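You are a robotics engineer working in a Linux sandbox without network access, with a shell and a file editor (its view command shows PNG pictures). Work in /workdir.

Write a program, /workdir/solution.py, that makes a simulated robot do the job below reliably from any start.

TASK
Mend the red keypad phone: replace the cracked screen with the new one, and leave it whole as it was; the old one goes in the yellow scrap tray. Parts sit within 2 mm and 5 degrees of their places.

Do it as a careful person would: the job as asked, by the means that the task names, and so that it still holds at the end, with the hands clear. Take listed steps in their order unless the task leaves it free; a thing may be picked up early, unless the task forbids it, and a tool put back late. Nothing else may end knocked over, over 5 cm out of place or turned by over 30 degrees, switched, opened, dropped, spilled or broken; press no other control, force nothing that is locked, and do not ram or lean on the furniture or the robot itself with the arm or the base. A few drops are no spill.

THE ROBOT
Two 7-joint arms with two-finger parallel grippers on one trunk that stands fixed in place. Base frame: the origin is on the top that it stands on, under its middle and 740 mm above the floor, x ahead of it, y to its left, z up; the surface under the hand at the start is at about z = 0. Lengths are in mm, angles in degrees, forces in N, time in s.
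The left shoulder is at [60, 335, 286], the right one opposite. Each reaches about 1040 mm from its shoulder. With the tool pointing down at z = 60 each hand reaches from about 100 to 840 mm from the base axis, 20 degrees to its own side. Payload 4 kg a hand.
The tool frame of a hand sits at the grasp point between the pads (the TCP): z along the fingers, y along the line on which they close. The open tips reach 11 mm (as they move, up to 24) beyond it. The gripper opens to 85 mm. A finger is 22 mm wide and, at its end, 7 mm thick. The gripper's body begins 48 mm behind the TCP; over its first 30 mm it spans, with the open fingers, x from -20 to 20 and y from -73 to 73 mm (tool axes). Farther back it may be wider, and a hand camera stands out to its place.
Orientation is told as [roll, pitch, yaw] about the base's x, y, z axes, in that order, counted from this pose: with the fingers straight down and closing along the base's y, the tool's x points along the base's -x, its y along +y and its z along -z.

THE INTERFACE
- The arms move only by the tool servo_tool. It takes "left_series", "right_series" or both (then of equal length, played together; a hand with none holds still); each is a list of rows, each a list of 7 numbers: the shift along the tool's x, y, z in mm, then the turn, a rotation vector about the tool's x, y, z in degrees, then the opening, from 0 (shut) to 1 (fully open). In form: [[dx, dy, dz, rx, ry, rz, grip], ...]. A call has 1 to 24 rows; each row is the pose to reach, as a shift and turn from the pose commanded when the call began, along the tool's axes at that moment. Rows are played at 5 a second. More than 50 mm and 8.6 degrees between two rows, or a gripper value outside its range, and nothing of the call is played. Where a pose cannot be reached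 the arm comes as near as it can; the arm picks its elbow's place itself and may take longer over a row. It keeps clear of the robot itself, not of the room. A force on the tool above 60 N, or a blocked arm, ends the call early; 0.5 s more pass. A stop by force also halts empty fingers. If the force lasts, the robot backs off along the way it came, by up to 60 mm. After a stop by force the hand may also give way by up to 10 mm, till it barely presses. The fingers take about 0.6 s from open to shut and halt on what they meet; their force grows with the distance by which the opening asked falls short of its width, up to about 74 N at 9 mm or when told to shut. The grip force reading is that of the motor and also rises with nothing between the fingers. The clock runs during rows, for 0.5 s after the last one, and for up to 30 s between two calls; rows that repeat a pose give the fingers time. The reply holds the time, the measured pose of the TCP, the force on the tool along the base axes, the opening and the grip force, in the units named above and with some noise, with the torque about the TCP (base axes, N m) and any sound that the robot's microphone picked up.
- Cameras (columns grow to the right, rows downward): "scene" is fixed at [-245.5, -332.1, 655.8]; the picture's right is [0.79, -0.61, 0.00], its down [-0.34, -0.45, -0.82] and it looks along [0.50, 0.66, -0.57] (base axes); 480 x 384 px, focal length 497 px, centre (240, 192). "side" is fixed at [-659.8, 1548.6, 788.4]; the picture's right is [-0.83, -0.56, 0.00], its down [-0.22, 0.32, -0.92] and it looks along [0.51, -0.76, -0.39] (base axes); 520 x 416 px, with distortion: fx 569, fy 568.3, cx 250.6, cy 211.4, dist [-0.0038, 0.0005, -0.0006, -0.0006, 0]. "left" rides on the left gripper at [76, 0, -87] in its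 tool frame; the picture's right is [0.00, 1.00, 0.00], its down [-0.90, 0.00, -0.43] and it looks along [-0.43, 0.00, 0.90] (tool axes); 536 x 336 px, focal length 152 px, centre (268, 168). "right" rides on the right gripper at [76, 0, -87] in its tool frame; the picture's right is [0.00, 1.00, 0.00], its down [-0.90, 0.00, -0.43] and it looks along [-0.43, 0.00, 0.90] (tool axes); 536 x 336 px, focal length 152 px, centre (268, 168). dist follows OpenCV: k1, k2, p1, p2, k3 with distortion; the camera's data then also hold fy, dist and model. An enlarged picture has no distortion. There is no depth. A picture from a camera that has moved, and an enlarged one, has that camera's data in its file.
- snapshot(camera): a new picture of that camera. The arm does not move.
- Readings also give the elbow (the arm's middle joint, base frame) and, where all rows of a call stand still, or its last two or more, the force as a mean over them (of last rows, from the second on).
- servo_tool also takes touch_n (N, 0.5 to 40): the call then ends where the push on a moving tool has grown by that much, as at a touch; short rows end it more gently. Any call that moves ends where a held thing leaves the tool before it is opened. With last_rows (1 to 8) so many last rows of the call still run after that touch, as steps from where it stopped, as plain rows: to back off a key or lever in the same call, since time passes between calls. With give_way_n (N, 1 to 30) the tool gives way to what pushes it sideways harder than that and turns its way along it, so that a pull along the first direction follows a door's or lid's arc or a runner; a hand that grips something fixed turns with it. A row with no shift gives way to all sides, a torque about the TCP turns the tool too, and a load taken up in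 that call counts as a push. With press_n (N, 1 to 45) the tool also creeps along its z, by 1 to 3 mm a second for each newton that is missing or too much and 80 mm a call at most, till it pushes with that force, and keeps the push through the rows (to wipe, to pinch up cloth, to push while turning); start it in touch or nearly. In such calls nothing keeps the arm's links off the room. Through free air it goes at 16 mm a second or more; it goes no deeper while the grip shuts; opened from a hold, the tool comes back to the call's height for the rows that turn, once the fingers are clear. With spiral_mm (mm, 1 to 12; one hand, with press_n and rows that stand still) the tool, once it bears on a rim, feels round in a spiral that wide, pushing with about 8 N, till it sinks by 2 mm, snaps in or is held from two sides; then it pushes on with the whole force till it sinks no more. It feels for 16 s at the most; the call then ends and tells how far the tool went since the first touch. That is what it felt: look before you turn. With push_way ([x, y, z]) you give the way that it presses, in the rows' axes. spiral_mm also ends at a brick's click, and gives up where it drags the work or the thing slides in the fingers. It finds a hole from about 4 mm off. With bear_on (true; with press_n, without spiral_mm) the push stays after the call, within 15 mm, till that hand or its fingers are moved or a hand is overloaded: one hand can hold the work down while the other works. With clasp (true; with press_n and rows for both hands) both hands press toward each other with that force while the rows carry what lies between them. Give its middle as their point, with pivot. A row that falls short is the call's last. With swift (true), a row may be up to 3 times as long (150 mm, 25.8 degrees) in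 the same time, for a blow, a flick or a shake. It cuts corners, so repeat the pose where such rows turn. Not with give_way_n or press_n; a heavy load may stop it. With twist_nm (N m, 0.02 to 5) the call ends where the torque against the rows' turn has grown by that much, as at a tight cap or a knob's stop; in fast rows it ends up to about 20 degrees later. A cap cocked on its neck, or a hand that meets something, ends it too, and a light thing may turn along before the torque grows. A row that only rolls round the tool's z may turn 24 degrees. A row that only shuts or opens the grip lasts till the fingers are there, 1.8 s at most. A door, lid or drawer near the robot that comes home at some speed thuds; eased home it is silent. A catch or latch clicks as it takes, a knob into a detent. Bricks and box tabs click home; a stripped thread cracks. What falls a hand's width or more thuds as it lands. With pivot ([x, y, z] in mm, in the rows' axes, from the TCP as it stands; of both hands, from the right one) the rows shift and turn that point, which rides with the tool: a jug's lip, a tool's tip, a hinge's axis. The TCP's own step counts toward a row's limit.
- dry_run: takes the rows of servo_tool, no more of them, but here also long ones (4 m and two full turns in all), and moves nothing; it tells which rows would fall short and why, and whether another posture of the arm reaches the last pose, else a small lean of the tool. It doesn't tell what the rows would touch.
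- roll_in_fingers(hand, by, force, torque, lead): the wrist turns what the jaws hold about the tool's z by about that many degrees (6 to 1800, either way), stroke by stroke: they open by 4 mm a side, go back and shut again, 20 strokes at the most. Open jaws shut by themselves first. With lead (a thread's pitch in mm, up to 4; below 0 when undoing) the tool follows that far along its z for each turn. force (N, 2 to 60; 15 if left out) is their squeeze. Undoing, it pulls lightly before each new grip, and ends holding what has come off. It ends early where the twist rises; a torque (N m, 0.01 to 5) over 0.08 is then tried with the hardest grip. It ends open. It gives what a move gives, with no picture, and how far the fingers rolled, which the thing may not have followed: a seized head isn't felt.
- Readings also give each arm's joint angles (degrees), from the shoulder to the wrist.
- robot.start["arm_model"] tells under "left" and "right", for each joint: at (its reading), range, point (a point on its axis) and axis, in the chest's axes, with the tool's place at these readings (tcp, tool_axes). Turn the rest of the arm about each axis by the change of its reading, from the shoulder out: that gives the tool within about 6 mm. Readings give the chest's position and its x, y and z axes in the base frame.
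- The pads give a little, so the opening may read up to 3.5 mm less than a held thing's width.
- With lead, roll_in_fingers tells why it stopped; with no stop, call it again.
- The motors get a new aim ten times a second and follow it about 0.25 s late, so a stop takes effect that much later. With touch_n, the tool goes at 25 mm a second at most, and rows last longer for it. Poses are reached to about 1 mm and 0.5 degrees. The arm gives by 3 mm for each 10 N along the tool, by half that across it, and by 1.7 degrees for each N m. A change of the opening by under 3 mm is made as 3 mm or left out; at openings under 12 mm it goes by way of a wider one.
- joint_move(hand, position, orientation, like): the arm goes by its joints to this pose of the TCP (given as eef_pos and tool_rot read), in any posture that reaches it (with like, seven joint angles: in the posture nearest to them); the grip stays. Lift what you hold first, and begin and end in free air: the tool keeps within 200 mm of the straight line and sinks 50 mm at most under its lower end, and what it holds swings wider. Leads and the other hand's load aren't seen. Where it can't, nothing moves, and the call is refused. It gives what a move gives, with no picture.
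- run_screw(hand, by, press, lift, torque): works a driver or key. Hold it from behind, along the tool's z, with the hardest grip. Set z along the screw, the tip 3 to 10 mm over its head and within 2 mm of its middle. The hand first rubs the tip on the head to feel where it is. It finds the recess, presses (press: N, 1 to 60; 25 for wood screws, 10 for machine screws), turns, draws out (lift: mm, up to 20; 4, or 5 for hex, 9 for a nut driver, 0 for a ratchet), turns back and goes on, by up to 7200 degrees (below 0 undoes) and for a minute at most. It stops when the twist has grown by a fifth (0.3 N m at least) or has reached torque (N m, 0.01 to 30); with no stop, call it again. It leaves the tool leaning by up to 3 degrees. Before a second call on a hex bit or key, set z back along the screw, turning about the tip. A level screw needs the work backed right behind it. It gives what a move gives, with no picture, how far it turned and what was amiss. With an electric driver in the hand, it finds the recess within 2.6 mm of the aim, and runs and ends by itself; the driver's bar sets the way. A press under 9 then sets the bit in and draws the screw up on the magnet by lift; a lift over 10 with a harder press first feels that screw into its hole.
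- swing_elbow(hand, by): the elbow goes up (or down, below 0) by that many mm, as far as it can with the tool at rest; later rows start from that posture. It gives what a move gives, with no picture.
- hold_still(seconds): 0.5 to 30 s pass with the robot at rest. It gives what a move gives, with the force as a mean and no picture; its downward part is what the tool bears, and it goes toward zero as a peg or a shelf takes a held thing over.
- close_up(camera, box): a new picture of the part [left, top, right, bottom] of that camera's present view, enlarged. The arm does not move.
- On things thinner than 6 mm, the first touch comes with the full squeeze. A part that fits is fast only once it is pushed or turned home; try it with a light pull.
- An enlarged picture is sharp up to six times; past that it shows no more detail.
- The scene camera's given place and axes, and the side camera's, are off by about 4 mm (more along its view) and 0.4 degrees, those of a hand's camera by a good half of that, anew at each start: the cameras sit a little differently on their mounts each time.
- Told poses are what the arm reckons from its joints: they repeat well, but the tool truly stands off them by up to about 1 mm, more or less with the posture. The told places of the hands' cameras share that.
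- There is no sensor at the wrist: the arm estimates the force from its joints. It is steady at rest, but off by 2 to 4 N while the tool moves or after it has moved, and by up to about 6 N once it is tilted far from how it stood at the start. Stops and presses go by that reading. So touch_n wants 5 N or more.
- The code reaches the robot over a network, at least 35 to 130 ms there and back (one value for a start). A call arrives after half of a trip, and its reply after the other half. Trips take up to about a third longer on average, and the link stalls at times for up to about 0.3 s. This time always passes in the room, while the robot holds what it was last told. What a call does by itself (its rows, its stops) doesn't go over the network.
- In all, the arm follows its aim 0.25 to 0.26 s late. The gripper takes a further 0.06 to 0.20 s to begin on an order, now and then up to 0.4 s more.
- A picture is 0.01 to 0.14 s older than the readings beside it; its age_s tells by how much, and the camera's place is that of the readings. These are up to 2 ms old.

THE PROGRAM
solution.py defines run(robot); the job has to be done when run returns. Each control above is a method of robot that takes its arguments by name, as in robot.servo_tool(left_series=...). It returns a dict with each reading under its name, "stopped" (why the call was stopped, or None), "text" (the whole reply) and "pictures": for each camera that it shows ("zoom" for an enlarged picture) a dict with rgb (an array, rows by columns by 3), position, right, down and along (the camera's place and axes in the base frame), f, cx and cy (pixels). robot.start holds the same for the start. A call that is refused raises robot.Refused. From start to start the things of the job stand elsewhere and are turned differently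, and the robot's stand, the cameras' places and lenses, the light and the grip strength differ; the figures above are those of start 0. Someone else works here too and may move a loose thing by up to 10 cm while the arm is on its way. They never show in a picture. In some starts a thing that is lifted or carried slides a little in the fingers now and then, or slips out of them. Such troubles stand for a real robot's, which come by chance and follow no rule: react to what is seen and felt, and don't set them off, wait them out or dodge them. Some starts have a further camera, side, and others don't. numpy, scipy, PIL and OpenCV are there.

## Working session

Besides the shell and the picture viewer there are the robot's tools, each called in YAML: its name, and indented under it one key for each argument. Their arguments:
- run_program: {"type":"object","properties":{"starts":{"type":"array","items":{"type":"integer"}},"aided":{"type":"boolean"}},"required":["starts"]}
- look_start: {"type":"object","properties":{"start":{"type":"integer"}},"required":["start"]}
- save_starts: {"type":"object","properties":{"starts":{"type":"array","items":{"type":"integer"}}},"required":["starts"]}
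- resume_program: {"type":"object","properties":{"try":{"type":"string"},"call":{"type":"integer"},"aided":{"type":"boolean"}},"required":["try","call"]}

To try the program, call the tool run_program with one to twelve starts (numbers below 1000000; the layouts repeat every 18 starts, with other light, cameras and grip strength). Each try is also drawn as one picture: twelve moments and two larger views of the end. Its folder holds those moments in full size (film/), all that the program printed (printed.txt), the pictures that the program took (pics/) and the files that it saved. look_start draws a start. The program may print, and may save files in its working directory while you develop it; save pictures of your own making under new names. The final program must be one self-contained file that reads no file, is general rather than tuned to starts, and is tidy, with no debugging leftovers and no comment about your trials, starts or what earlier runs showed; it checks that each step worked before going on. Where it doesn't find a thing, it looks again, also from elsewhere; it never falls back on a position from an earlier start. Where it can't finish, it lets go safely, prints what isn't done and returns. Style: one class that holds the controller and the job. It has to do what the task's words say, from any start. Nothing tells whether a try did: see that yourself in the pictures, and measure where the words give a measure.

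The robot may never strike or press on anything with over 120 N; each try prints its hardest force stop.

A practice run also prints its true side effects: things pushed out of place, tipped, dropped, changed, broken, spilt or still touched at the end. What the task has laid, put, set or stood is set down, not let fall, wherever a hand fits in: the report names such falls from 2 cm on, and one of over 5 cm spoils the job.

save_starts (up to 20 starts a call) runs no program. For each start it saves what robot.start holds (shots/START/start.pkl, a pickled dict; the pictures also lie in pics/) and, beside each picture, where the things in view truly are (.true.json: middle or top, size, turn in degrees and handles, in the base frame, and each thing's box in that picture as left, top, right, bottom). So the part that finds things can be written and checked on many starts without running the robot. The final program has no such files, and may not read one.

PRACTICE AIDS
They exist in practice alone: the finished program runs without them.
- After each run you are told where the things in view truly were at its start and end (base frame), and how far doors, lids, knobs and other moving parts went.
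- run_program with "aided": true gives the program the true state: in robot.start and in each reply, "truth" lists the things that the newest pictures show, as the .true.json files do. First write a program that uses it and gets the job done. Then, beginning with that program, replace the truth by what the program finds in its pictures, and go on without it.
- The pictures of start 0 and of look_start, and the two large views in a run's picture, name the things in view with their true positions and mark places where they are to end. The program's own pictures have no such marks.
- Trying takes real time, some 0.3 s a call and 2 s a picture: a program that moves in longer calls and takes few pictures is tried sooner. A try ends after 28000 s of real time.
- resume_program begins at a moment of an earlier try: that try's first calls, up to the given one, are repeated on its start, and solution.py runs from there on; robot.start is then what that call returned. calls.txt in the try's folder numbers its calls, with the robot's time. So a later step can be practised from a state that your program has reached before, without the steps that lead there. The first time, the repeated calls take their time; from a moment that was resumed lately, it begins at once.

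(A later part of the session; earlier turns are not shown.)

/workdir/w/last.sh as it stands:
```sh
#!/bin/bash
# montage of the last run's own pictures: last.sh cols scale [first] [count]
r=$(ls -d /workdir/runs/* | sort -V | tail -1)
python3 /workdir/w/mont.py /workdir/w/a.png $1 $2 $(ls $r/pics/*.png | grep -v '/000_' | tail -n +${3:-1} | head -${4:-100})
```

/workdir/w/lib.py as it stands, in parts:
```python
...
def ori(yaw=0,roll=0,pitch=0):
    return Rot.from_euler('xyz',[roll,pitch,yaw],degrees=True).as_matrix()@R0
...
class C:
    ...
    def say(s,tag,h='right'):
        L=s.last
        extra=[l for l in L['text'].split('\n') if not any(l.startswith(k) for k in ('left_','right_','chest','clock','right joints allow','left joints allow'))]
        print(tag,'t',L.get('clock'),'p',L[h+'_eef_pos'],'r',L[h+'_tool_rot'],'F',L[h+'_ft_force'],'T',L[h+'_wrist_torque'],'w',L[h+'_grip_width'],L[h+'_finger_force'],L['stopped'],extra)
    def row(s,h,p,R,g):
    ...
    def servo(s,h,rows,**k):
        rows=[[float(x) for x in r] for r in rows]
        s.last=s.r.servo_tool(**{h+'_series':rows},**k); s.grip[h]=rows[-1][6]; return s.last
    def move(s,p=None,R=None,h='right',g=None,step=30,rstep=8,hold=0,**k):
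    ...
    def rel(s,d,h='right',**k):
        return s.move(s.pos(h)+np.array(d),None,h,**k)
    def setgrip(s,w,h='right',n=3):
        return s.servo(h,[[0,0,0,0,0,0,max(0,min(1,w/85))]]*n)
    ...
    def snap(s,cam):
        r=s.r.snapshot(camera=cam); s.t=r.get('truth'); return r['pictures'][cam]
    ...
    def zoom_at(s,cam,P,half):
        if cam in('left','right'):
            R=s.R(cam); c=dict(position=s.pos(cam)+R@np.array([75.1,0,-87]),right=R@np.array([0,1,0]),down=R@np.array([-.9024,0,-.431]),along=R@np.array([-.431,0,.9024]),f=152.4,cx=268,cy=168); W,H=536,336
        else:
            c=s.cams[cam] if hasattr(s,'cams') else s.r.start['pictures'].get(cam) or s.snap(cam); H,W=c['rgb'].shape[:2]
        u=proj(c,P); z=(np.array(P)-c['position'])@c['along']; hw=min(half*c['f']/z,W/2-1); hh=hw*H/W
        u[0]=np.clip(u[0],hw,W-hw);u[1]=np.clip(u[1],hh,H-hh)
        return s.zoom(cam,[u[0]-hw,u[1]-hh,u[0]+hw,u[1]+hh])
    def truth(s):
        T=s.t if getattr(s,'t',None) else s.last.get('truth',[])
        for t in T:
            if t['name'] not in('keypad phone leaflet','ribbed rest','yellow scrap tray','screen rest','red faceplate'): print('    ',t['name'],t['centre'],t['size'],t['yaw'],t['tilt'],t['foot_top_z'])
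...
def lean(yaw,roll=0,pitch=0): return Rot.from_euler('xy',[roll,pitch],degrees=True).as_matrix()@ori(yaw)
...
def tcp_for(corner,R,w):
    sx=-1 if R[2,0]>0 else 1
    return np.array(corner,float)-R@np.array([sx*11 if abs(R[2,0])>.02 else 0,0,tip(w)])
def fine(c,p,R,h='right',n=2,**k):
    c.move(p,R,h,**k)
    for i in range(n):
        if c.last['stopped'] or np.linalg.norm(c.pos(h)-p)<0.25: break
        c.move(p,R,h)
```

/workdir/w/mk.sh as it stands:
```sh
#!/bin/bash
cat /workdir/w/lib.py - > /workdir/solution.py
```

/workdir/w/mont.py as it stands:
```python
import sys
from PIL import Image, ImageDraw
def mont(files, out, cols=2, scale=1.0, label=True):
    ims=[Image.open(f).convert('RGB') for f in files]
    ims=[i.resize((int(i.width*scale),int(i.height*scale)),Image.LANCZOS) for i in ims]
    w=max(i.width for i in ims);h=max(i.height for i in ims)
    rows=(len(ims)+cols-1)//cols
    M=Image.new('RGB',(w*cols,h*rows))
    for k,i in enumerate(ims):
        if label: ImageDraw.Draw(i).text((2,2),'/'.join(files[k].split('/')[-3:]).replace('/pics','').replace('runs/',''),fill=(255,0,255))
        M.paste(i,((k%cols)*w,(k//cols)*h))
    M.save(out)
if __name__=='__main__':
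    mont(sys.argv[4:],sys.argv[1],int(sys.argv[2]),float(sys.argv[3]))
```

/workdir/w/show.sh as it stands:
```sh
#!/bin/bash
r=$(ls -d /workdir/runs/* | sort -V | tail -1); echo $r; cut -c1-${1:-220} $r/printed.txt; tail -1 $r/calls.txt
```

resume_program:
  try: "runs/009_start4"
  call: 47
  aided: true

```text
start 4: the program ran to its end; ended at 98 s after 44 calls; force stops 0; side effects: none; picture: runs/010_start4/film.png
truly, at the start (base frame, mm): new screen middle [213.0, 136.0, 13.0], turned -84.0 degrees; red faceplate middle [175.0, 340.0, 19.0], turned -90.0 degrees; inner frame middle [175.0, 340.0, 24.0], turned -90.0 degrees; red battery cover middle [175.0, 340.0, 24.0], turned -90.0 degrees; yellow scrap tray top [80.0, 155.0, 4.0], turned -90.0 degrees; keypad phone leaflet middle [453.0, 222.0, 133.0], turned -90.0 degrees; screen rest middle [208.0, 135.0, 6.0], turned -84.0 degrees; ribbed rest middle [155.0, 540.0, 6.0], turned -90.0 degrees; yellow scrap tray middle [80.0, 155.0, 13.0], turned -90.0 degrees
truly, at the end (base frame, mm): key mat middle [175.0, 315.0, 19.0], turned -90.0 degrees; new screen middle [213.0, 136.0, 13.0], turned -84.0 degrees; backing plate middle [175.0, 366.0, 21.0], turned -90.0 degrees; keypad battery middle [280.0, 522.0, 18.0], turned -90.0 degrees; red faceplate middle [175.0, 340.0, 19.0], turned -90.0 degrees; keypad board middle [175.0, 340.0, 23.0], turned -90.0 degrees; inner frame middle [279.0, 541.0, 14.0], turned -90.0 degrees; red battery cover middle [265.0, 30.0, 10.0], turned -87.0 degrees; cracked screen middle [175.0, 366.0, 18.0], turned -90.0 degrees; yellow scrap tray top [80.0, 155.0, 4.0], turned -90.0 degrees; screen rest middle [208.0, 135.0, 6.0], turned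 -84.0 degrees; yellow scrap tray middle [80.0, 155.0, 13.0], turned -90.0 degrees; keypad phone leaflet middle [453.0, 222.0, 133.0], turned -90.0 degrees; ribbed rest middle [155.0, 540.0, 6.0], turned -90.0 degrees
nd): the force on the tool changed by as much as was asked; the commanded pose now lies on the row's line, as far along as the tool got ["stopped in row 7 (right hand): the force on the tool changed by as much as was asked; the commanded pose now lies on the row's line, as far along as the tool got"]
     key mat [175.0, 315.0, 19.0] [46.0, 36.0, 5.0] -90.0 0 [16.0, 22.0]
     new screen [213.0, 136.0, 13.0] [42.0, 34.0, 3.0] -84.0 0 [11.0, 14.0]
     keypad battery [279.0, 522.0, 22.0] [54.0, 34.0, 5.0] -90.0 0 [20.0, 25.0]
     keypad board [175.0, 340.0, 23.0] [100.0, 39.0, 3.0] -90.0 0 [22.0, 24.0]
     inner frame [278.0, 541.0, 18.0] [112.0, 48.0, 14.0] -90.0 0 [11.0, 25.0]
     red battery cover [265.0, 30.0, 10.0] [112.0, 51.0, 15.0] -87.0 0 [2.0, 17.0]
     key mat [175.0, 315.0, 19.0] [46.0, 36.0, 5.0] -90.0 0 [16.0, 22.0]
     new screen [213.0, 136.0, 13.0] [42.0, 34.0, 3.0] -84.0 0 [11.0, 14.0]
     keypad battery [280.0, 522.0, 18.0] [54.0, 34.0, 5.0] -90.0 10 [13.0, 24.0]
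     keypad board [175.0, 340.0, 23.0] [100.0, 39.0, 3.0] -90.0 0 [22.0, 24.0]
     inner frame [279.0, 541.0, 14.0] [112.0, 48.0, 14.0] -90.0 10 [3.0, 25.0]
     red battery cover [265.0, 30.0, 10.0] [112.0, 51.0, 15.0] -87.0 0 [2.0, 17.0]
look t 88.1 p [177.9, 300.1, 69.6] r [0.5, 39.8, -89.6] F [0.7, 2.0, 0.2] T [-0.18, 0.06, 0.06] w 60.1 0.0 None []
     new screen [213.0, 136.0, 13.0] [42.0, 34.0, 3.0] -84.0 0 [11.0, 14.0]
     keypad battery [280.0, 522.0, 18.0] [54.0, 34.0, 5.0] -90.0 10 [13.0, 24.0]
     keypad board [175.0, 340.0, 23.0] [100.0, 39.0, 3.0] -90.0 0 [22.0, 24.0]
     inner frame [279.0, 541.0, 14.0] [112.0, 48.0, 14.0] -90.0 10 [3.0, 25.0]
     red battery cover [265.0, 30.0, 10.0] [112.0, 51.0, 15.0] -87.0 0 [2.0, 17.0]
r t 92.6 p [260.7, 329.7, 44.8] r [0.1, -20.4, 179.7] F [2.2, 0.4, 1.4] T [-0.14, 0.25, -0.04] w 85.1 0.0 None []
     key mat [175.0, 315.0, 19.0] [46.0, 36.0, 5.0] -90.0 0 [16.0, 22.0]
     new screen [213.0, 136.0, 13.0] [42.0, 34.0, 3.0] -84.0 0 [11.0, 14.0]
     backing plate [175.0, 366.0, 21.0] [42.0, 34.0, 2.0] -90.0 0 [20.0, 21.0]
     keypad battery [280.0, 522.0, 18.0] [54.0, 34.0, 5.0] -90.0 10 [13.0, 24.0]
     keypad board [175.0, 340.0, 23.0] [100.0, 39.0, 3.0] -90.0 0 [22.0, 24.0]
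     inner frame [279.0, 541.0, 14.0] [112.0, 48.0, 14.0] -90.0 10 [3.0, 25.0]
     red battery cover [265.0, 30.0, 10.0] [112.0, 51.0, 15.0] -87.0 0 [2.0, 17.0]
     cracked screen [175.0, 366.0, 18.0] [42.0, 34.0, 3.0] -90.0 0 [16.0, 20.0]
```

```bash
cd /workdir; ls $(ls -d /workdir/runs/* | sort -V | tail -1)/pics | grep png | tr '\n' ' '; w/last.sh 3 1; w/show.sh
```

```text
081_scene.png 082_zoom.png 094_right.png 097_right.png 101_zoom.png 102_zoom.png 105_zoom.png 106_zoom.png /workdir/runs/010_start4
[176.3        319.64465588  41.70954599]
above t 59.2 p [176.9, 319.8, 61.6] r [-0.7, 50.0, -90.6] F [3.1, 0.6, -1.0] T [0.04, 0.33, 0.33] w 56.1 0.0 None []
down t 60.5 p [176.4, 319.4, 41.1] r [-0.7, 50.0, -90.5] F [3.3, 0.6, 0.6] T [-0.18, 0.27, 0.42] w 56.1 0.0 None []
fine t 62.8 p [177.0, 318.9, 42.1] r [0.0, 49.9, -90.0] F [2.5, 1.7, 0.0] T [-0.1, 0.27, 0.29] w 56.1 0.0 None []
grip t 64.3 p [176.5, 318.6, 42.2] r [0.1, 50.4, -89.8] F [2.2, 0.9, 1.1] T [-0.15, 0.41, 0.48] w 47.9 39.8 None []
up t 65.2 p [176.5, 318.7, 42.3] r [0.1, 50.2, -89.9] F [2.5, -1.0, -1.0] T [-0.13, 0.43, 0.5] w 47.9 39.3 None []
up t 66.2 p [176.5, 318.7, 42.3] r [0.1, 50.2, -89.9] F [2.8, -1.0, -5.6] T [-0.13, 0.41, 0.5] w 47.9 39.2 None []
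up t 67.1 p [176.5, 318.7, 42.3] r [0.1, 50.1, -89.8] F [2.9, -1.3, -8.3] T [-0.13, 0.41, 0.51] w 47.9 39.3 None []
up t 68.0 p [176.5, 318.7, 42.4] r [0.1, 50.0, -89.8] F [3.0, -1.2, -13.4] T [-0.13, 0.4, 0.51] w 47.9 39.5 None []
up t 69.0 p [176.5, 318.7, 42.4] r [0.1, 49.9, -89.8] F [3.2, -1.3, -16.0] T [-0.16, 0.38, 0.53] w 47.9 39.0 None []
up t 70.7 p [176.7, 319.0, 49.6] r [0.2, 50.4, -89.9] F [3.1, -0.3, 0.4] T [-0.02, 0.28, 0.45] w 47.9 39.3 None ['heard: pop']
up t 72.3 p [176.6, 319.2, 52.6] r [0.2, 50.3, -89.9] F [3.4, 1.0, 0.8] T [-0.27, 0.39, 0.38] w 47.9 39.8 None []
up t 73.3 p [176.5, 319.1, 54.0] r [0.2, 50.4, -89.8] F [4.5, 1.3, 1.5] T [-0.4, 0.43, 0.53] w 47.9 39.7 None []
up t 75.6 p [176.0, 319.1, 93.6] r [0.2, 50.4, -89.9] F [3.1, 2.4, 2.0] T [-0.42, 0.41, 0.26] w 47.9 39.4 None []
     key mat [175.0, 315.0, 19.0] [46.0, 36.0, 5.0] -90.0 0 [16.0, 22.0]
     new screen [213.0, 136.0, 13.0] [42.0, 34.0, 3.0] -84.0 0 [11.0, 14.0]
     keypad battery [175.0, 321.0, 80.0] [54.0, 34.0, 5.0] -90.0 1 [77.0, 82.0]
     keypad board [175.0, 340.0, 23.0] [100.0, 39.0, 3.0] -90.0 0 [22.0, 24.0]
     inner frame [175.0, 340.0, 75.0] [112.0, 48.0, 14.0] -90.0 1 [68.0, 83.0]
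     red battery cover [265.0, 30.0, 10.0] [112.0, 51.0, 15.0] -87.0 0 [2.0, 17.0]
[215, 530, 60] every row is in reach
[280, 530, 60] every row is in reach
[280, 400, 50] every row is in reach
[215, 560, 40] right hand would fall short: row 1 (row 1: the arm would meet the robot's body; short by 209.0 mm and 0.0 degrees; another posture of the arm reaches the last pose)
[280, 560, 40] every row is in reach
[200, 530, 40] right hand would fall short: row 1 (row 1: the arm would meet the robot's body; short by 186.0 mm and 0.0 degrees; another posture of the arm reaches the last pose)
over t 80.1 p [281.2, 519.2, 45.5] r [-0.5, 50.1, -90.5] F [1.0, 3.0, 0.6] T [-0.42, 0.16, 0.11] w 47.9 39.8 None []
down t 82.3 p [280.4, 519.3, 36.6] r [-0.6, 50.0, -90.5] F [2.4, 2.1, 1.5] T [-0.28, 0.29, 0.28] w 47.9 39.4 stopped in row 7 (right hand): the force on the tool changed by as much as was asked; the commanded pose now li
     key mat [175.0, 315.0, 19.0] [46.0, 36.0, 5.0] -90.0 0 [16.0, 22.0]
     new screen [213.0, 136.0, 13.0] [42.0, 34.0, 3.0] -84.0 0 [11.0, 14.0]
     keypad battery [279.0, 522.0, 22.0] [54.0, 34.0, 5.0] -90.0 0 [20.0, 25.0]
     keypad board [175.0, 340.0, 23.0] [100.0, 39.0, 3.0] -90.0 0 [22.0, 24.0]
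     inner frame [278.0, 541.0, 18.0] [112.0, 48.0, 14.0] -90.0 0 [11.0, 25.0]
     red battery cover [265.0, 30.0, 10.0] [112.0, 51.0, 15.0] -87.0 0 [2.0, 17.0]
     key mat [175.0, 315.0, 19.0] [46.0, 36.0, 5.0] -90.0 0 [16.0, 22.0]
     new screen [213.0, 136.0, 13.0] [42.0, 34.0, 3.0] -84.0 0 [11.0, 14.0]
     keypad battery [280.0, 522.0, 18.0] [54.0, 34.0, 5.0] -90.0 10 [13.0, 24.0]
     keypad board [175.0, 340.0, 23.0] [100.0, 39.0, 3.0] -90.0 0 [22.0, 24.0]
     inner frame [279.0, 541.0, 14.0] [112.0, 48.0, 14.0] -90.0 10 [3.0, 25.0]
     red battery cover [265.0, 30.0, 10.0] [112.0, 51.0, 15.0] -87.0 0 [2.0, 17.0]
look t 88.1 p [177.9, 300.1, 69.6] r [0.5, 39.8, -89.6] F [0.7, 2.0, 0.2] T [-0.18, 0.06, 0.06] w 60.1 0.0 None []
     new screen [213.0, 136.0, 13.0] [42.0, 34.0, 3.0] -84.0 0 [11.0, 14.0]
     keypad battery [280.0, 522.0, 18.0] [54.0, 34.0, 5.0] -90.0 10 [13.0, 24.0]
     keypad board [175.0, 340.0, 23.0] [100.0, 39.0, 3.0] -90.0 0 [22.0, 24.0]
     inner frame [279.0, 541.0, 14.0] [112.0, 48.0, 14.0] -90.0 10 [3.0, 25.0]
     red battery cover [265.0, 30.0, 10.0] [112.0, 51.0, 15.0] -87.0 0 [2.0, 17.0]
r t 92.6 p [260.7, 329.7, 44.8] r [0.1, -20.4, 179.7] F [2.2, 0.4, 1.4] T [-0.14, 0.25, -0.04] w 85.1 0.0 None []
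     key mat [175.0, 315.0, 19.0] [46.0, 36.0, 5.0] -90.0 0 [16.0, 22.0]
     new screen [213.0, 136.0, 13.0] [42.0, 34.0, 3.0] -84.0 0 [11.0, 14.0]
     backing plate [175.0, 366.0, 21.0] [42.0, 34.0, 2.0] -90.0 0 [20.0, 21.0]
     keypad battery [280.0, 522.0, 18.0] [54.0, 34.0, 5.0] -90.0 10 [13.0, 24.0]
     keypad board [175.0, 340.0, 23.0] [100.0, 39.0, 3.0] -90.0 0 [22.0, 24.0]
     inner frame [279.0, 541.0, 14.0] [112.0, 48.0, 14.0] -90.0 10 [3.0, 25.0]
     red battery cover [265.0, 30.0, 10.0] [112.0, 51.0, 15.0] -87.0 0 [2.0, 17.0]
     cracked screen [175.0, 366.0, 18.0] [42.0, 34.0, 3.0] -90.0 0 [16.0, 20.0]
91 98.2 s servo_tool
```

View /workdir/w/a.png

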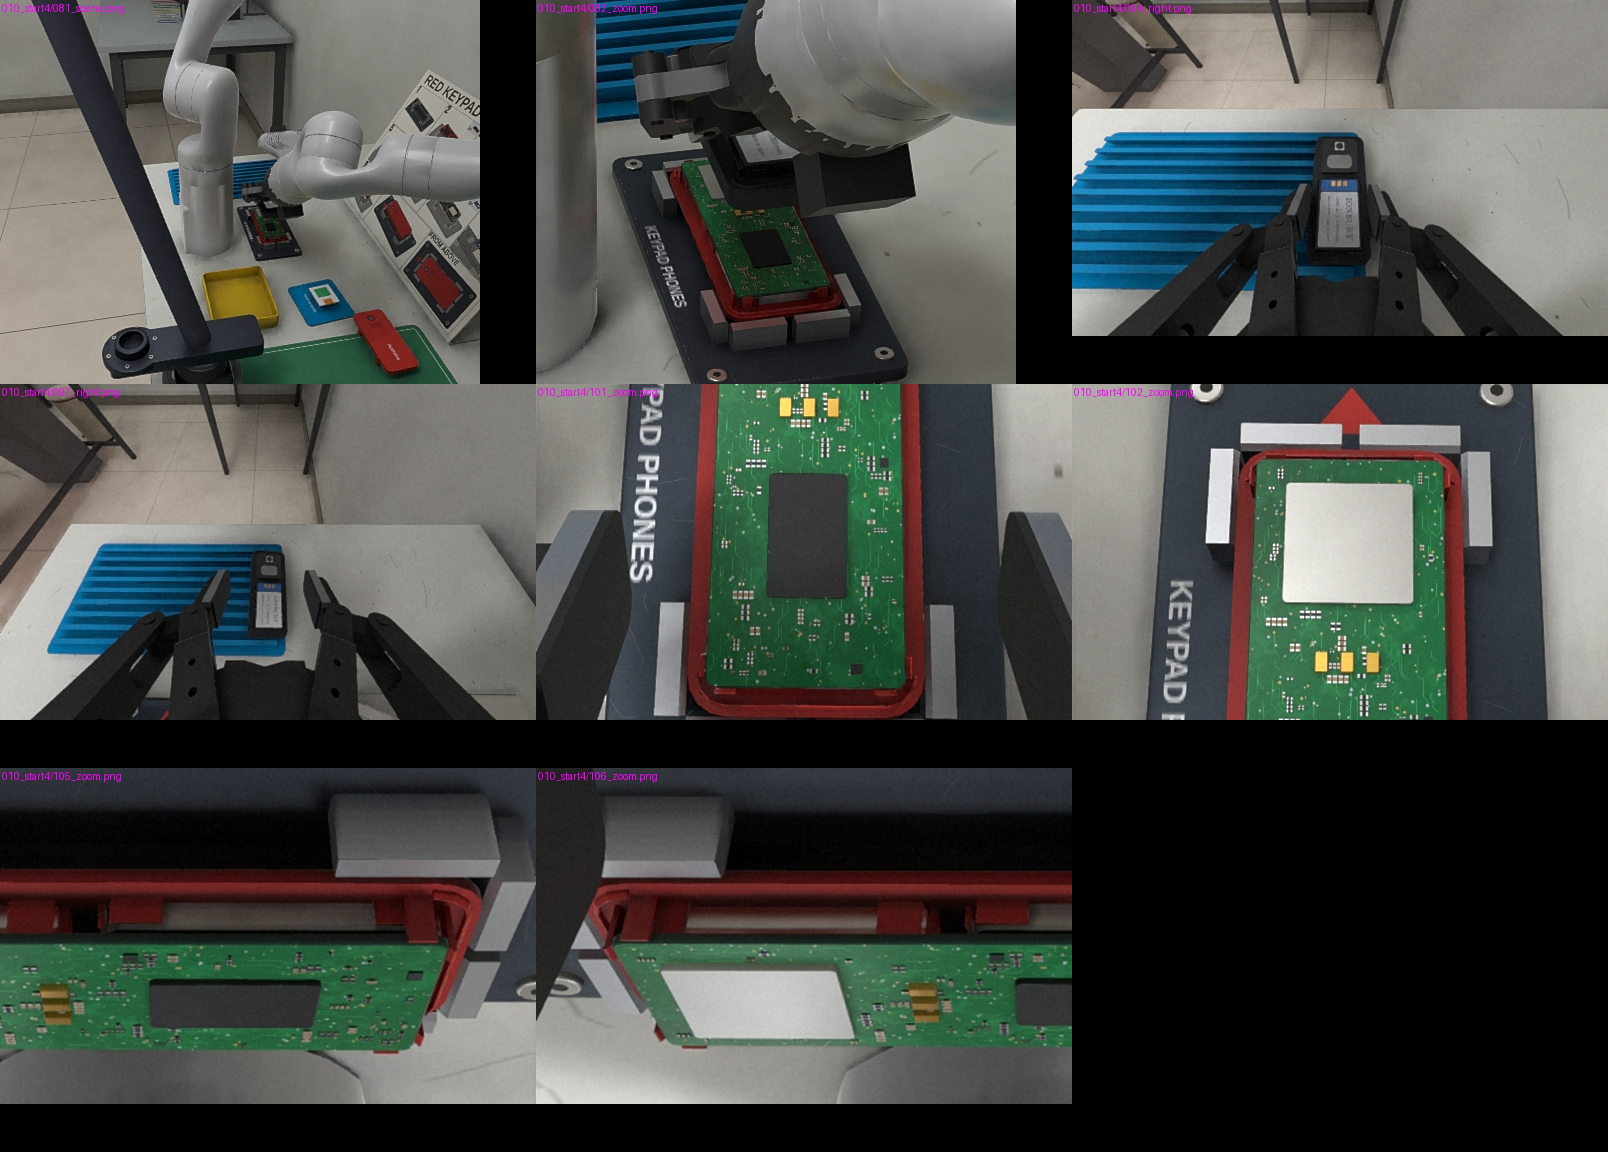

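```bash
cd /workdir; sed -i "s/,L\['stopped'\],extra)/,(L['stopped'] or '')[:60],[e[:90] for e in extra if not e.startswith('stopped')])/" w/lib.py; w/mk.sh <<'EOF'
def run(robot):
    c=C(robot)
    R=lean(-90,50)
    c.move([190,300,80],R,g=47/85)
    p=tcp_for([176.3,337,20],R,39); print(p)
    fine(c,p+[0,0,15],R); c.say('above')
    c.rel([0,0,-15],step=5,touch_n=8); c.say('down'); fine(c,p,R); c.say('fine')
    c.setgrip(34); c.say('grip')
    for i in range(3):
        c.servo('right',[list(c.R().T@np.array([0,0,2]))+[0,0,0,34/85]]*2); c.say('up')
    c.rel([0,0,40],step=5); c.say('up')
    c.zoom_at('right',[175,340,70],100); c.truth()
    c.move([230,350,100],R); c.move([215,520,100],R);  c.move([215,520,45],R); c.say('over')
    c.rel([0,0,-18],step=2,touch_n=6); c.say('down'); c.truth()
    c.setgrip(48); c.rel([0,0,70]); c.snap('right'); c.truth()
    c.move([220,300,110],R); c.move([178,315,65],lean(-90,40),g=0.6); c.say('look')
    c.zoom_at('right',[175,365,22],50); c.truth()
    c.move([240,300,100],ori(-180))
    c.move([260,340,45],lean(180,0,20),g=1); c.say('r')
    c.zoom_at('right',[185,365,20],40); c.truth()
    c.move([240,300,100],ori(-170),g=0.7)
    c.move([200,280,100],lean(-90,30));
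EOF
```

```text
(no output)
```

resume_program:
  try: "runs/010_start4"
  call: 91
  aided: true

```text
start 4: the program ran to its end; ended at 135 s after 29 calls; force stops 0; side effects: none; picture: runs/011_start4/film.png
truly, at the start (base frame, mm): new screen middle [213.0, 136.0, 13.0], turned -84.0 degrees; red faceplate middle [175.0, 340.0, 19.0], turned -90.0 degrees; inner frame middle [175.0, 340.0, 24.0], turned -90.0 degrees; red battery cover middle [175.0, 340.0, 24.0], turned -90.0 degrees; yellow scrap tray top [80.0, 155.0, 4.0], turned -90.0 degrees; keypad phone leaflet middle [453.0, 222.0, 133.0], turned -90.0 degrees; screen rest middle [208.0, 135.0, 6.0], turned -84.0 degrees; ribbed rest middle [155.0, 540.0, 6.0], turned -90.0 degrees; yellow scrap tray middle [80.0, 155.0, 13.0], turned -90.0 degrees
truly, at the end (base frame, mm): key mat middle [175.0, 315.0, 19.0], turned -90.0 degrees; new screen middle [213.0, 136.0, 13.0], turned -84.0 degrees; backing plate middle [175.0, 366.0, 21.0], turned -90.0 degrees; keypad battery middle [279.0, 521.0, 18.0], turned -90.0 degrees; red faceplate middle [175.0, 340.0, 19.0], turned -90.0 degrees; keypad board middle [175.0, 337.0, 24.0], turned -90.0 degrees; inner frame middle [278.0, 540.0, 14.0], turned -90.0 degrees; red battery cover middle [265.0, 30.0, 10.0], turned -87.0 degrees; cracked screen middle [175.0, 366.0, 18.0], turned -90.0 degrees; yellow scrap tray top [80.0, 155.0, 4.0], turned -90.0 degrees; screen rest middle [208.0, 135.0, 6.0], turned -84.0 degrees; yellow scrap tray middle [80.0, 155.0, 13.0], turned -90.0 degrees; keypad phone leaflet middle [453.0, 222.0, 133.0], turned -90.0 degrees; ribbed rest middle [155.0, 540.0, 6.0], turned -90.0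 degrees
rd [175.0, 337.0, 24.0] [100.0, 39.0, 3.0] -90.0 1 [21.0, 26.0]
     inner frame [279.0, 541.0, 14.0] [112.0, 48.0, 14.0] -90.0 10 [3.0, 25.0]
     red battery cover [265.0, 30.0, 10.0] [112.0, 51.0, 15.0] -87.0 0 [2.0, 17.0]
over t 116.8 p [216.0, 520.6, 45.1] r [-0.1, 50.2, -90.1] F [2.8, 2.5, 1.3] T [-0.27, 0.3, 0.31] w 34.0 0.1  []
down t 119.2 p [217.0, 520.9, 30.7] r [-0.2, 50.4, -90.2] F [2.9, 1.1, 5.4] T [-0.23, 0.39, 0.33] w 34.0 0.3  []
     new screen [213.0, 136.0, 13.0] [42.0, 34.0, 3.0] -84.0 0 [11.0, 14.0]
     keypad battery [280.0, 522.0, 18.0] [54.0, 34.0, 5.0] -90.0 10 [13.0, 24.0]
     keypad board [175.0, 337.0, 24.0] [100.0, 39.0, 3.0] -90.0 1 [21.0, 26.0]
     inner frame [279.0, 541.0, 14.0] [112.0, 48.0, 14.0] -90.0 10 [3.0, 25.0]
     red battery cover [265.0, 30.0, 10.0] [112.0, 51.0, 15.0] -87.0 0 [2.0, 17.0]
     new screen [213.0, 136.0, 13.0] [42.0, 34.0, 3.0] -84.0 0 [11.0, 14.0]
     keypad battery [279.0, 521.0, 18.0] [54.0, 34.0, 5.0] -90.0 10 [13.0, 24.0]
     keypad board [175.0, 337.0, 24.0] [100.0, 39.0, 3.0] -90.0 1 [21.0, 26.0]
     inner frame [278.0, 540.0, 14.0] [112.0, 48.0, 14.0] -90.0 10 [3.0, 25.0]
     red battery cover [265.0, 30.0, 10.0] [112.0, 51.0, 15.0] -87.0 0 [2.0, 17.0]
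look t 125.7 p [178.0, 314.7, 65.4] r [0.4, 39.7, -89.6] F [2.3, -0.2, 1.9] T [-0.11, 0.3, 0.31] w 50.8 0.1  []
     new screen [213.0, 136.0, 13.0] [42.0, 34.0, 3.0] -84.0 0 [11.0, 14.0]
     keypad battery [279.0, 521.0, 18.0] [54.0, 34.0, 5.0] -90.0 10 [13.0, 24.0]
     keypad board [175.0, 337.0, 24.0] [100.0, 39.0, 3.0] -90.0 1 [21.0, 26.0]
     inner frame [278.0, 540.0, 14.0] [112.0, 48.0, 14.0] -90.0 10 [3.0, 25.0]
     red battery cover [265.0, 30.0, 10.0] [112.0, 51.0, 15.0] -87.0 0 [2.0, 17.0]
r t 130.8 p [259.2, 338.4, 44.7] r [-0.3, -20.1, -180.0] F [0.9, 0.0, 1.9] T [-0.05, 0.09, -0.12] w 84.8 0.0  []
     key mat [175.0, 315.0, 19.0] [46.0, 36.0, 5.0] -90.0 0 [16.0, 22.0]
     new screen [213.0, 136.0, 13.0] [42.0, 34.0, 3.0] -84.0 0 [11.0, 14.0]
     backing plate [175.0, 366.0, 21.0] [42.0, 34.0, 2.0] -90.0 0 [20.0, 21.0]
     keypad battery [279.0, 521.0, 18.0] [54.0, 34.0, 5.0] -90.0 10 [13.0, 24.0]
     keypad board [175.0, 337.0, 24.0] [100.0, 39.0, 3.0] -90.0 1 [21.0, 26.0]
     inner frame [278.0, 540.0, 14.0] [112.0, 48.0, 14.0] -90.0 10 [3.0, 25.0]
     red battery cover [265.0, 30.0, 10.0] [112.0, 51.0, 15.0] -87.0 0 [2.0, 17.0]
     cracked screen [175.0, 366.0, 18.0] [42.0, 34.0, 3.0] -90.0 0 [16.0, 20.0]
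```

```bash
cd /workdir; w/last.sh 2 1.5; w/show.sh | grep -v '^   '
```

```text
/workdir/runs/011_start4
[176.3        326.62812637  43.06251552]
above t 101.8 p [177.2, 326.2, 57.3] r [0.0, 50.1, -90.0] F [3.6, 0.8, 3.2] T [-0.41, 0.37, 0.47] w 47.2 0.1  []
down t 102.9 p [176.9, 326.2, 42.3] r [0.0, 50.1, -90.0] F [2.4, 0.4, 1.6] T [-0.23, 0.15, 0.38] w 47.2 0.1  []
fine t 105.1 p [176.9, 326.8, 42.6] r [0.0, 50.1, -90.0] F [2.5, 0.6, 2.0] T [-0.27, 0.17, 0.32] w 47.2 0.0  []
grip t 106.6 p [176.6, 326.6, 42.5] r [-0.1, 50.1, -90.0] F [2.9, 1.2, 1.7] T [-0.33, 0.33, 0.48] w 38.9 18.1  []
up t 107.6 p [176.6, 326.7, 42.6] r [-0.1, 49.9, -90.0] F [3.4, 1.5, -3.1] T [-0.36, 0.32, 0.51] w 38.9 17.7  []
up t 108.5 p [176.6, 326.8, 42.6] r [-0.1, 49.8, -90.0] F [3.9, 1.0, -9.8] T [-0.42, 0.3, 0.49] w 38.9 17.6  []
up t 110.2 p [176.4, 326.1, 48.0] r [0.0, 50.1, -90.0] F [2.8, 2.1, 1.7] T [-0.43, 0.29, 0.36] w 38.9 17.7  ['heard: pop']
up t 112.4 p [176.3, 326.0, 88.7] r [0.1, 50.1, -90.0] F [3.2, 0.2, -0.5] T [0.08, 0.33, 0.19] w 34.0 0.1 stopped in row 8 (right hand): the held thing left the tool; []
over t 116.8 p [216.0, 520.6, 45.1] r [-0.1, 50.2, -90.1] F [2.8, 2.5, 1.3] T [-0.27, 0.3, 0.31] w 34.0 0.1  []
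down t 119.2 p [217.0, 520.9, 30.7] r [-0.2, 50.4, -90.2] F [2.9, 1.1, 5.4] T [-0.23, 0.39, 0.33] w 34.0 0.3  []
look t 125.7 p [178.0, 314.7, 65.4] r [0.4, 39.7, -89.6] F [2.3, -0.2, 1.9] T [-0.11, 0.3, 0.31] w 50.8 0.1  []
r t 130.8 p [259.2, 338.4, 44.7] r [-0.3, -20.1, -180.0] F [0.9, 0.0, 1.9] T [-0.05, 0.09, -0.12] w 84.8 0.0  []
120 135.1 s servo_tool
```

View /workdir/w/a.png

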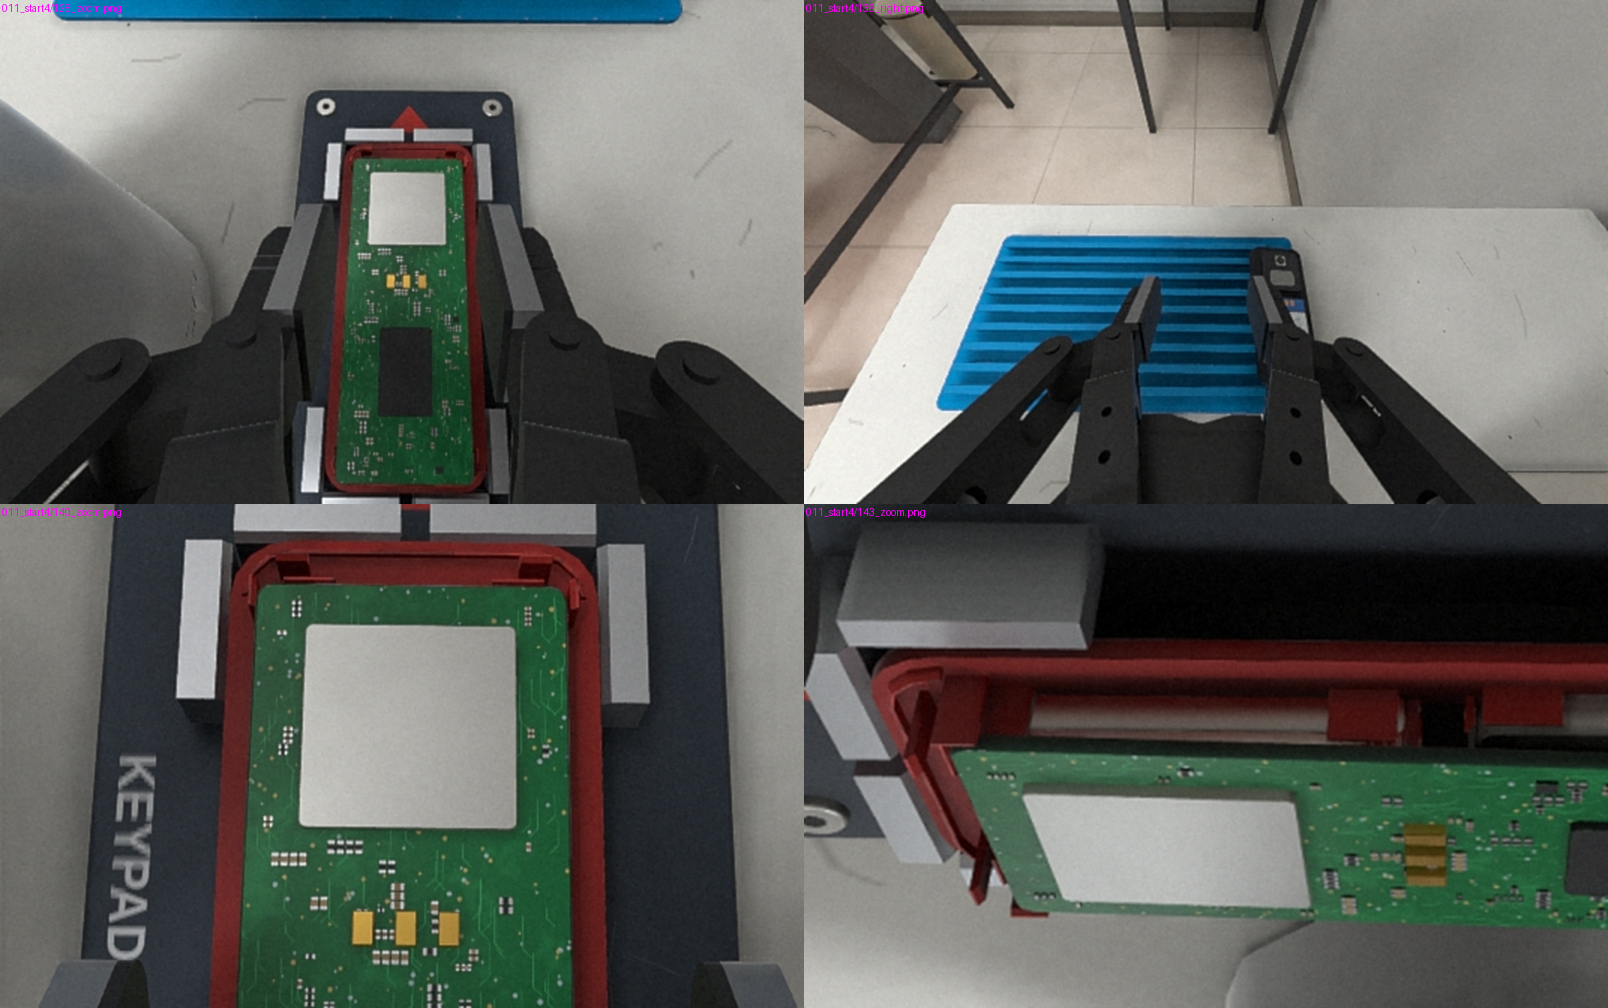

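```bash
cd /workdir; sed -i 's/setgrip(34)/setgrip(28)/; s#34/85#28/85#' solution.py; sed -i "s/c.rel(\[0,0,40\],step=5); c.say('up')/[(c.rel([0,0,10],step=5),c.say('up'),c.zoom_at('right',[175,340,c.pos()[2]-20],100)) for i in range(4)]/" solution.py; sed -i "s/c.zoom_at('right',\[175,340,70\],100); c.truth()//" solution.py; tail -22 solution.py | head -14
```

```text
def run(robot):
    c=C(robot)
    R=lean(-90,50)
    c.move([190,300,80],R,g=47/85)
    p=tcp_for([176.3,337,20],R,39); print(p)
    fine(c,p+[0,0,15],R); c.say('above')
    c.rel([0,0,-15],step=5,touch_n=8); c.say('down'); fine(c,p,R); c.say('fine')
    c.setgrip(28); c.say('grip')
    for i in range(3):
        c.servo('right',[list(c.R().T@np.array([0,0,2]))+[0,0,0,28/85]]*2); c.say('up')
    [(c.rel([0,0,10],step=5),c.say('up'),c.zoom_at('right',[175,340,c.pos()[2]-20],100)) for i in range(4)]
    
    c.move([230,350,100],R); c.move([215,520,100],R);  c.move([215,520,45],R); c.say('over')
    c.rel([0,0,-18],step=2,touch_n=6); c.say('down'); c.truth()
```

resume_program:
  try: "runs/010_start4"
  call: 91

```text
start 4: the program ran to its end; ended at 136 s after 35 calls; force stops 0; side effects: none; picture: runs/012_start4/film.png
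truly, at the start (base frame, mm): new screen middle [213.0, 136.0, 13.0], turned -84.0 degrees; red faceplate middle [175.0, 340.0, 19.0], turned -90.0 degrees; inner frame middle [175.0, 340.0, 24.0], turned -90.0 degrees; red battery cover middle [175.0, 340.0, 24.0], turned -90.0 degrees; yellow scrap tray top [80.0, 155.0, 4.0], turned -90.0 degrees; keypad phone leaflet middle [453.0, 222.0, 133.0], turned -90.0 degrees; screen rest middle [208.0, 135.0, 6.0], turned -84.0 degrees; ribbed rest middle [155.0, 540.0, 6.0], turned -90.0 degrees; yellow scrap tray middle [80.0, 155.0, 13.0], turned -90.0 degrees
truly, at the end (base frame, mm): key mat middle [175.0, 315.0, 19.0], turned -90.0 degrees; new screen middle [213.0, 136.0, 13.0], turned -84.0 degrees; backing plate middle [175.0, 366.0, 21.0], turned -90.0 degrees; keypad battery middle [280.0, 522.0, 18.0], turned -90.0 degrees; red faceplate middle [175.0, 340.0, 19.0], turned -90.0 degrees; keypad board middle [214.0, 533.0, 12.0], turned -89.0 degrees; inner frame middle [279.0, 541.0, 14.0], turned -90.0 degrees; red battery cover middle [265.0, 30.0, 10.0], turned -87.0 degrees; cracked screen middle [175.0, 366.0, 18.0], turned -90.0 degrees; yellow scrap tray top [80.0, 155.0, 4.0], turned -90.0 degrees; screen rest middle [208.0, 135.0, 6.0], turned -84.0 degrees; yellow scrap tray middle [80.0, 155.0, 13.0], turned -90.0 degrees; keypad phone leaflet middle [453.0, 222.0, 133.0], turned -90.0 degrees; ribbed rest middle [155.0, 540.0, 6.0], turned -90.0 degrees
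[176.3        326.62812637  43.06251552]
above t 101.8 p [176.6, 327.0, 58.1] r [-0.6, 49.8, -90.5] F [3.9, 2.1, 1.4] T [-0.32, 0.4, 0.43] w 47.2 0.1  []
down t 103.1 p [176.6, 326.5, 42.8] r [-0.6, 49.7, -90.5] F [1.0, 1.2, 1.3] T [-0.29, 0.07, 0.24] w 47.2 0.1  []
fine t 105.3 p [177.7, 327.4, 42.9] r [0.3, 50.1, -89.8] F [1.7, 0.5, 1.6] T [-0.29, 0.33, 0.2] w 47.2 0.0  []
grip t 106.8 p [176.8, 327.2, 43.0] r [-0.6, 50.2, -90.3] F [1.3, -0.2, 1.4] T [-0.18, 0.27, 0.2] w 38.9 42.7  []
up t 107.8 p [176.8, 327.3, 43.0] r [-0.6, 50.1, -90.4] F [1.7, 0.8, -3.3] T [-0.18, 0.27, 0.22] w 38.9 42.6  []
up t 108.7 p [176.8, 327.3, 43.1] r [-0.6, 50.0, -90.3] F [2.1, 0.2, -9.8] T [-0.23, 0.25, 0.23] w 38.9 42.2  []
up t 110.4 p [177.1, 326.3, 48.2] r [-0.5, 50.2, -90.4] F [2.7, 2.4, 1.8] T [-0.44, 0.33, 0.34] w 38.9 42.8  ['heard: pop']
up t 112.3 p [176.9, 326.6, 59.1] r [-0.4, 50.1, -90.4] F [3.9, 0.1, 0.1] T [-0.03, 0.46, 0.33] w 38.9 42.3  []
up t 113.3 p [177.5, 326.6, 68.8] r [-0.4, 50.1, -90.4] F [3.1, 2.3, 0.6] T [-0.33, 0.21, 0.17] w 38.9 42.6  []
up t 114.3 p [177.4, 327.0, 79.2] r [-0.4, 50.1, -90.4] F [3.5, 1.2, 0.2] T [-0.13, 0.25, 0.27] w 38.9 42.5  []
up t 115.2 p [177.4, 326.9, 89.3] r [-0.4, 50.1, -90.3] F [2.9, -0.3, 1.9] T [-0.26, 0.24, 0.26] w 38.9 42.9  []
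over t 120.4 p [216.6, 520.5, 45.2] r [-0.1, 49.9, -89.8] F [4.4, 2.0, 0.9] T [-0.28, 0.34, 0.39] w 38.9 41.9  []
down t 121.1 p [216.4, 520.6, 42.4] r [-0.1, 49.9, -89.8] F [3.3, 0.9, 0.9] T [-0.13, 0.26, 0.34] w 28.1 0.0 stopped in row 2 (right hand): the held thing left the tool; []
look t 127.1 p [178.4, 315.0, 64.5] r [0.2, 39.8, -90.2] F [1.3, 1.7, 1.9] T [-0.45, 0.13, 0.16] w 51.2 0.0  []
r t 132.1 p [260.0, 338.0, 45.6] r [-0.2, -19.9, 180.0] F [0.8, 1.3, 1.1] T [-0.25, 0.13, 0.11] w 85.1 0.1  []
```

```bash
cd /workdir; w/last.sh 3 1; w/show.sh | grep -v '^   '
```

```text
/workdir/runs/012_start4
[176.3        326.62812637  43.06251552]
above t 101.8 p [176.6, 327.0, 58.1] r [-0.6, 49.8, -90.5] F [3.9, 2.1, 1.4] T [-0.32, 0.4, 0.43] w 47.2 0.1  []
down t 103.1 p [176.6, 326.5, 42.8] r [-0.6, 49.7, -90.5] F [1.0, 1.2, 1.3] T [-0.29, 0.07, 0.24] w 47.2 0.1  []
fine t 105.3 p [177.7, 327.4, 42.9] r [0.3, 50.1, -89.8] F [1.7, 0.5, 1.6] T [-0.29, 0.33, 0.2] w 47.2 0.0  []
grip t 106.8 p [176.8, 327.2, 43.0] r [-0.6, 50.2, -90.3] F [1.3, -0.2, 1.4] T [-0.18, 0.27, 0.2] w 38.9 42.7  []
up t 107.8 p [176.8, 327.3, 43.0] r [-0.6, 50.1, -90.4] F [1.7, 0.8, -3.3] T [-0.18, 0.27, 0.22] w 38.9 42.6  []
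up t 108.7 p [176.8, 327.3, 43.1] r [-0.6, 50.0, -90.3] F [2.1, 0.2, -9.8] T [-0.23, 0.25, 0.23] w 38.9 42.2  []
up t 110.4 p [177.1, 326.3, 48.2] r [-0.5, 50.2, -90.4] F [2.7, 2.4, 1.8] T [-0.44, 0.33, 0.34] w 38.9 42.8  ['heard: pop']
up t 112.3 p [176.9, 326.6, 59.1] r [-0.4, 50.1, -90.4] F [3.9, 0.1, 0.1] T [-0.03, 0.46, 0.33] w 38.9 42.3  []
up t 113.3 p [177.5, 326.6, 68.8] r [-0.4, 50.1, -90.4] F [3.1, 2.3, 0.6] T [-0.33, 0.21, 0.17] w 38.9 42.6  []
up t 114.3 p [177.4, 327.0, 79.2] r [-0.4, 50.1, -90.4] F [3.5, 1.2, 0.2] T [-0.13, 0.25, 0.27] w 38.9 42.5  []
up t 115.2 p [177.4, 326.9, 89.3] r [-0.4, 50.1, -90.3] F [2.9, -0.3, 1.9] T [-0.26, 0.24, 0.26] w 38.9 42.9  []
over t 120.4 p [216.6, 520.5, 45.2] r [-0.1, 49.9, -89.8] F [4.4, 2.0, 0.9] T [-0.28, 0.34, 0.39] w 38.9 41.9  []
down t 121.1 p [216.4, 520.6, 42.4] r [-0.1, 49.9, -89.8] F [3.3, 0.9, 0.9] T [-0.13, 0.26, 0.34] w 28.1 0.0 stopped in row 2 (right hand): the held thing left the tool; []
look t 127.1 p [178.4, 315.0, 64.5] r [0.2, 39.8, -90.2] F [1.3, 1.7, 1.9] T [-0.45, 0.13, 0.16] w 51.2 0.0  []
r t 132.1 p [260.0, 338.0, 45.6] r [-0.2, -19.9, 180.0] F [0.8, 1.3, 1.1] T [-0.25, 0.13, 0.11] w 85.1 0.1  []
126 136.4 s servo_tool
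```

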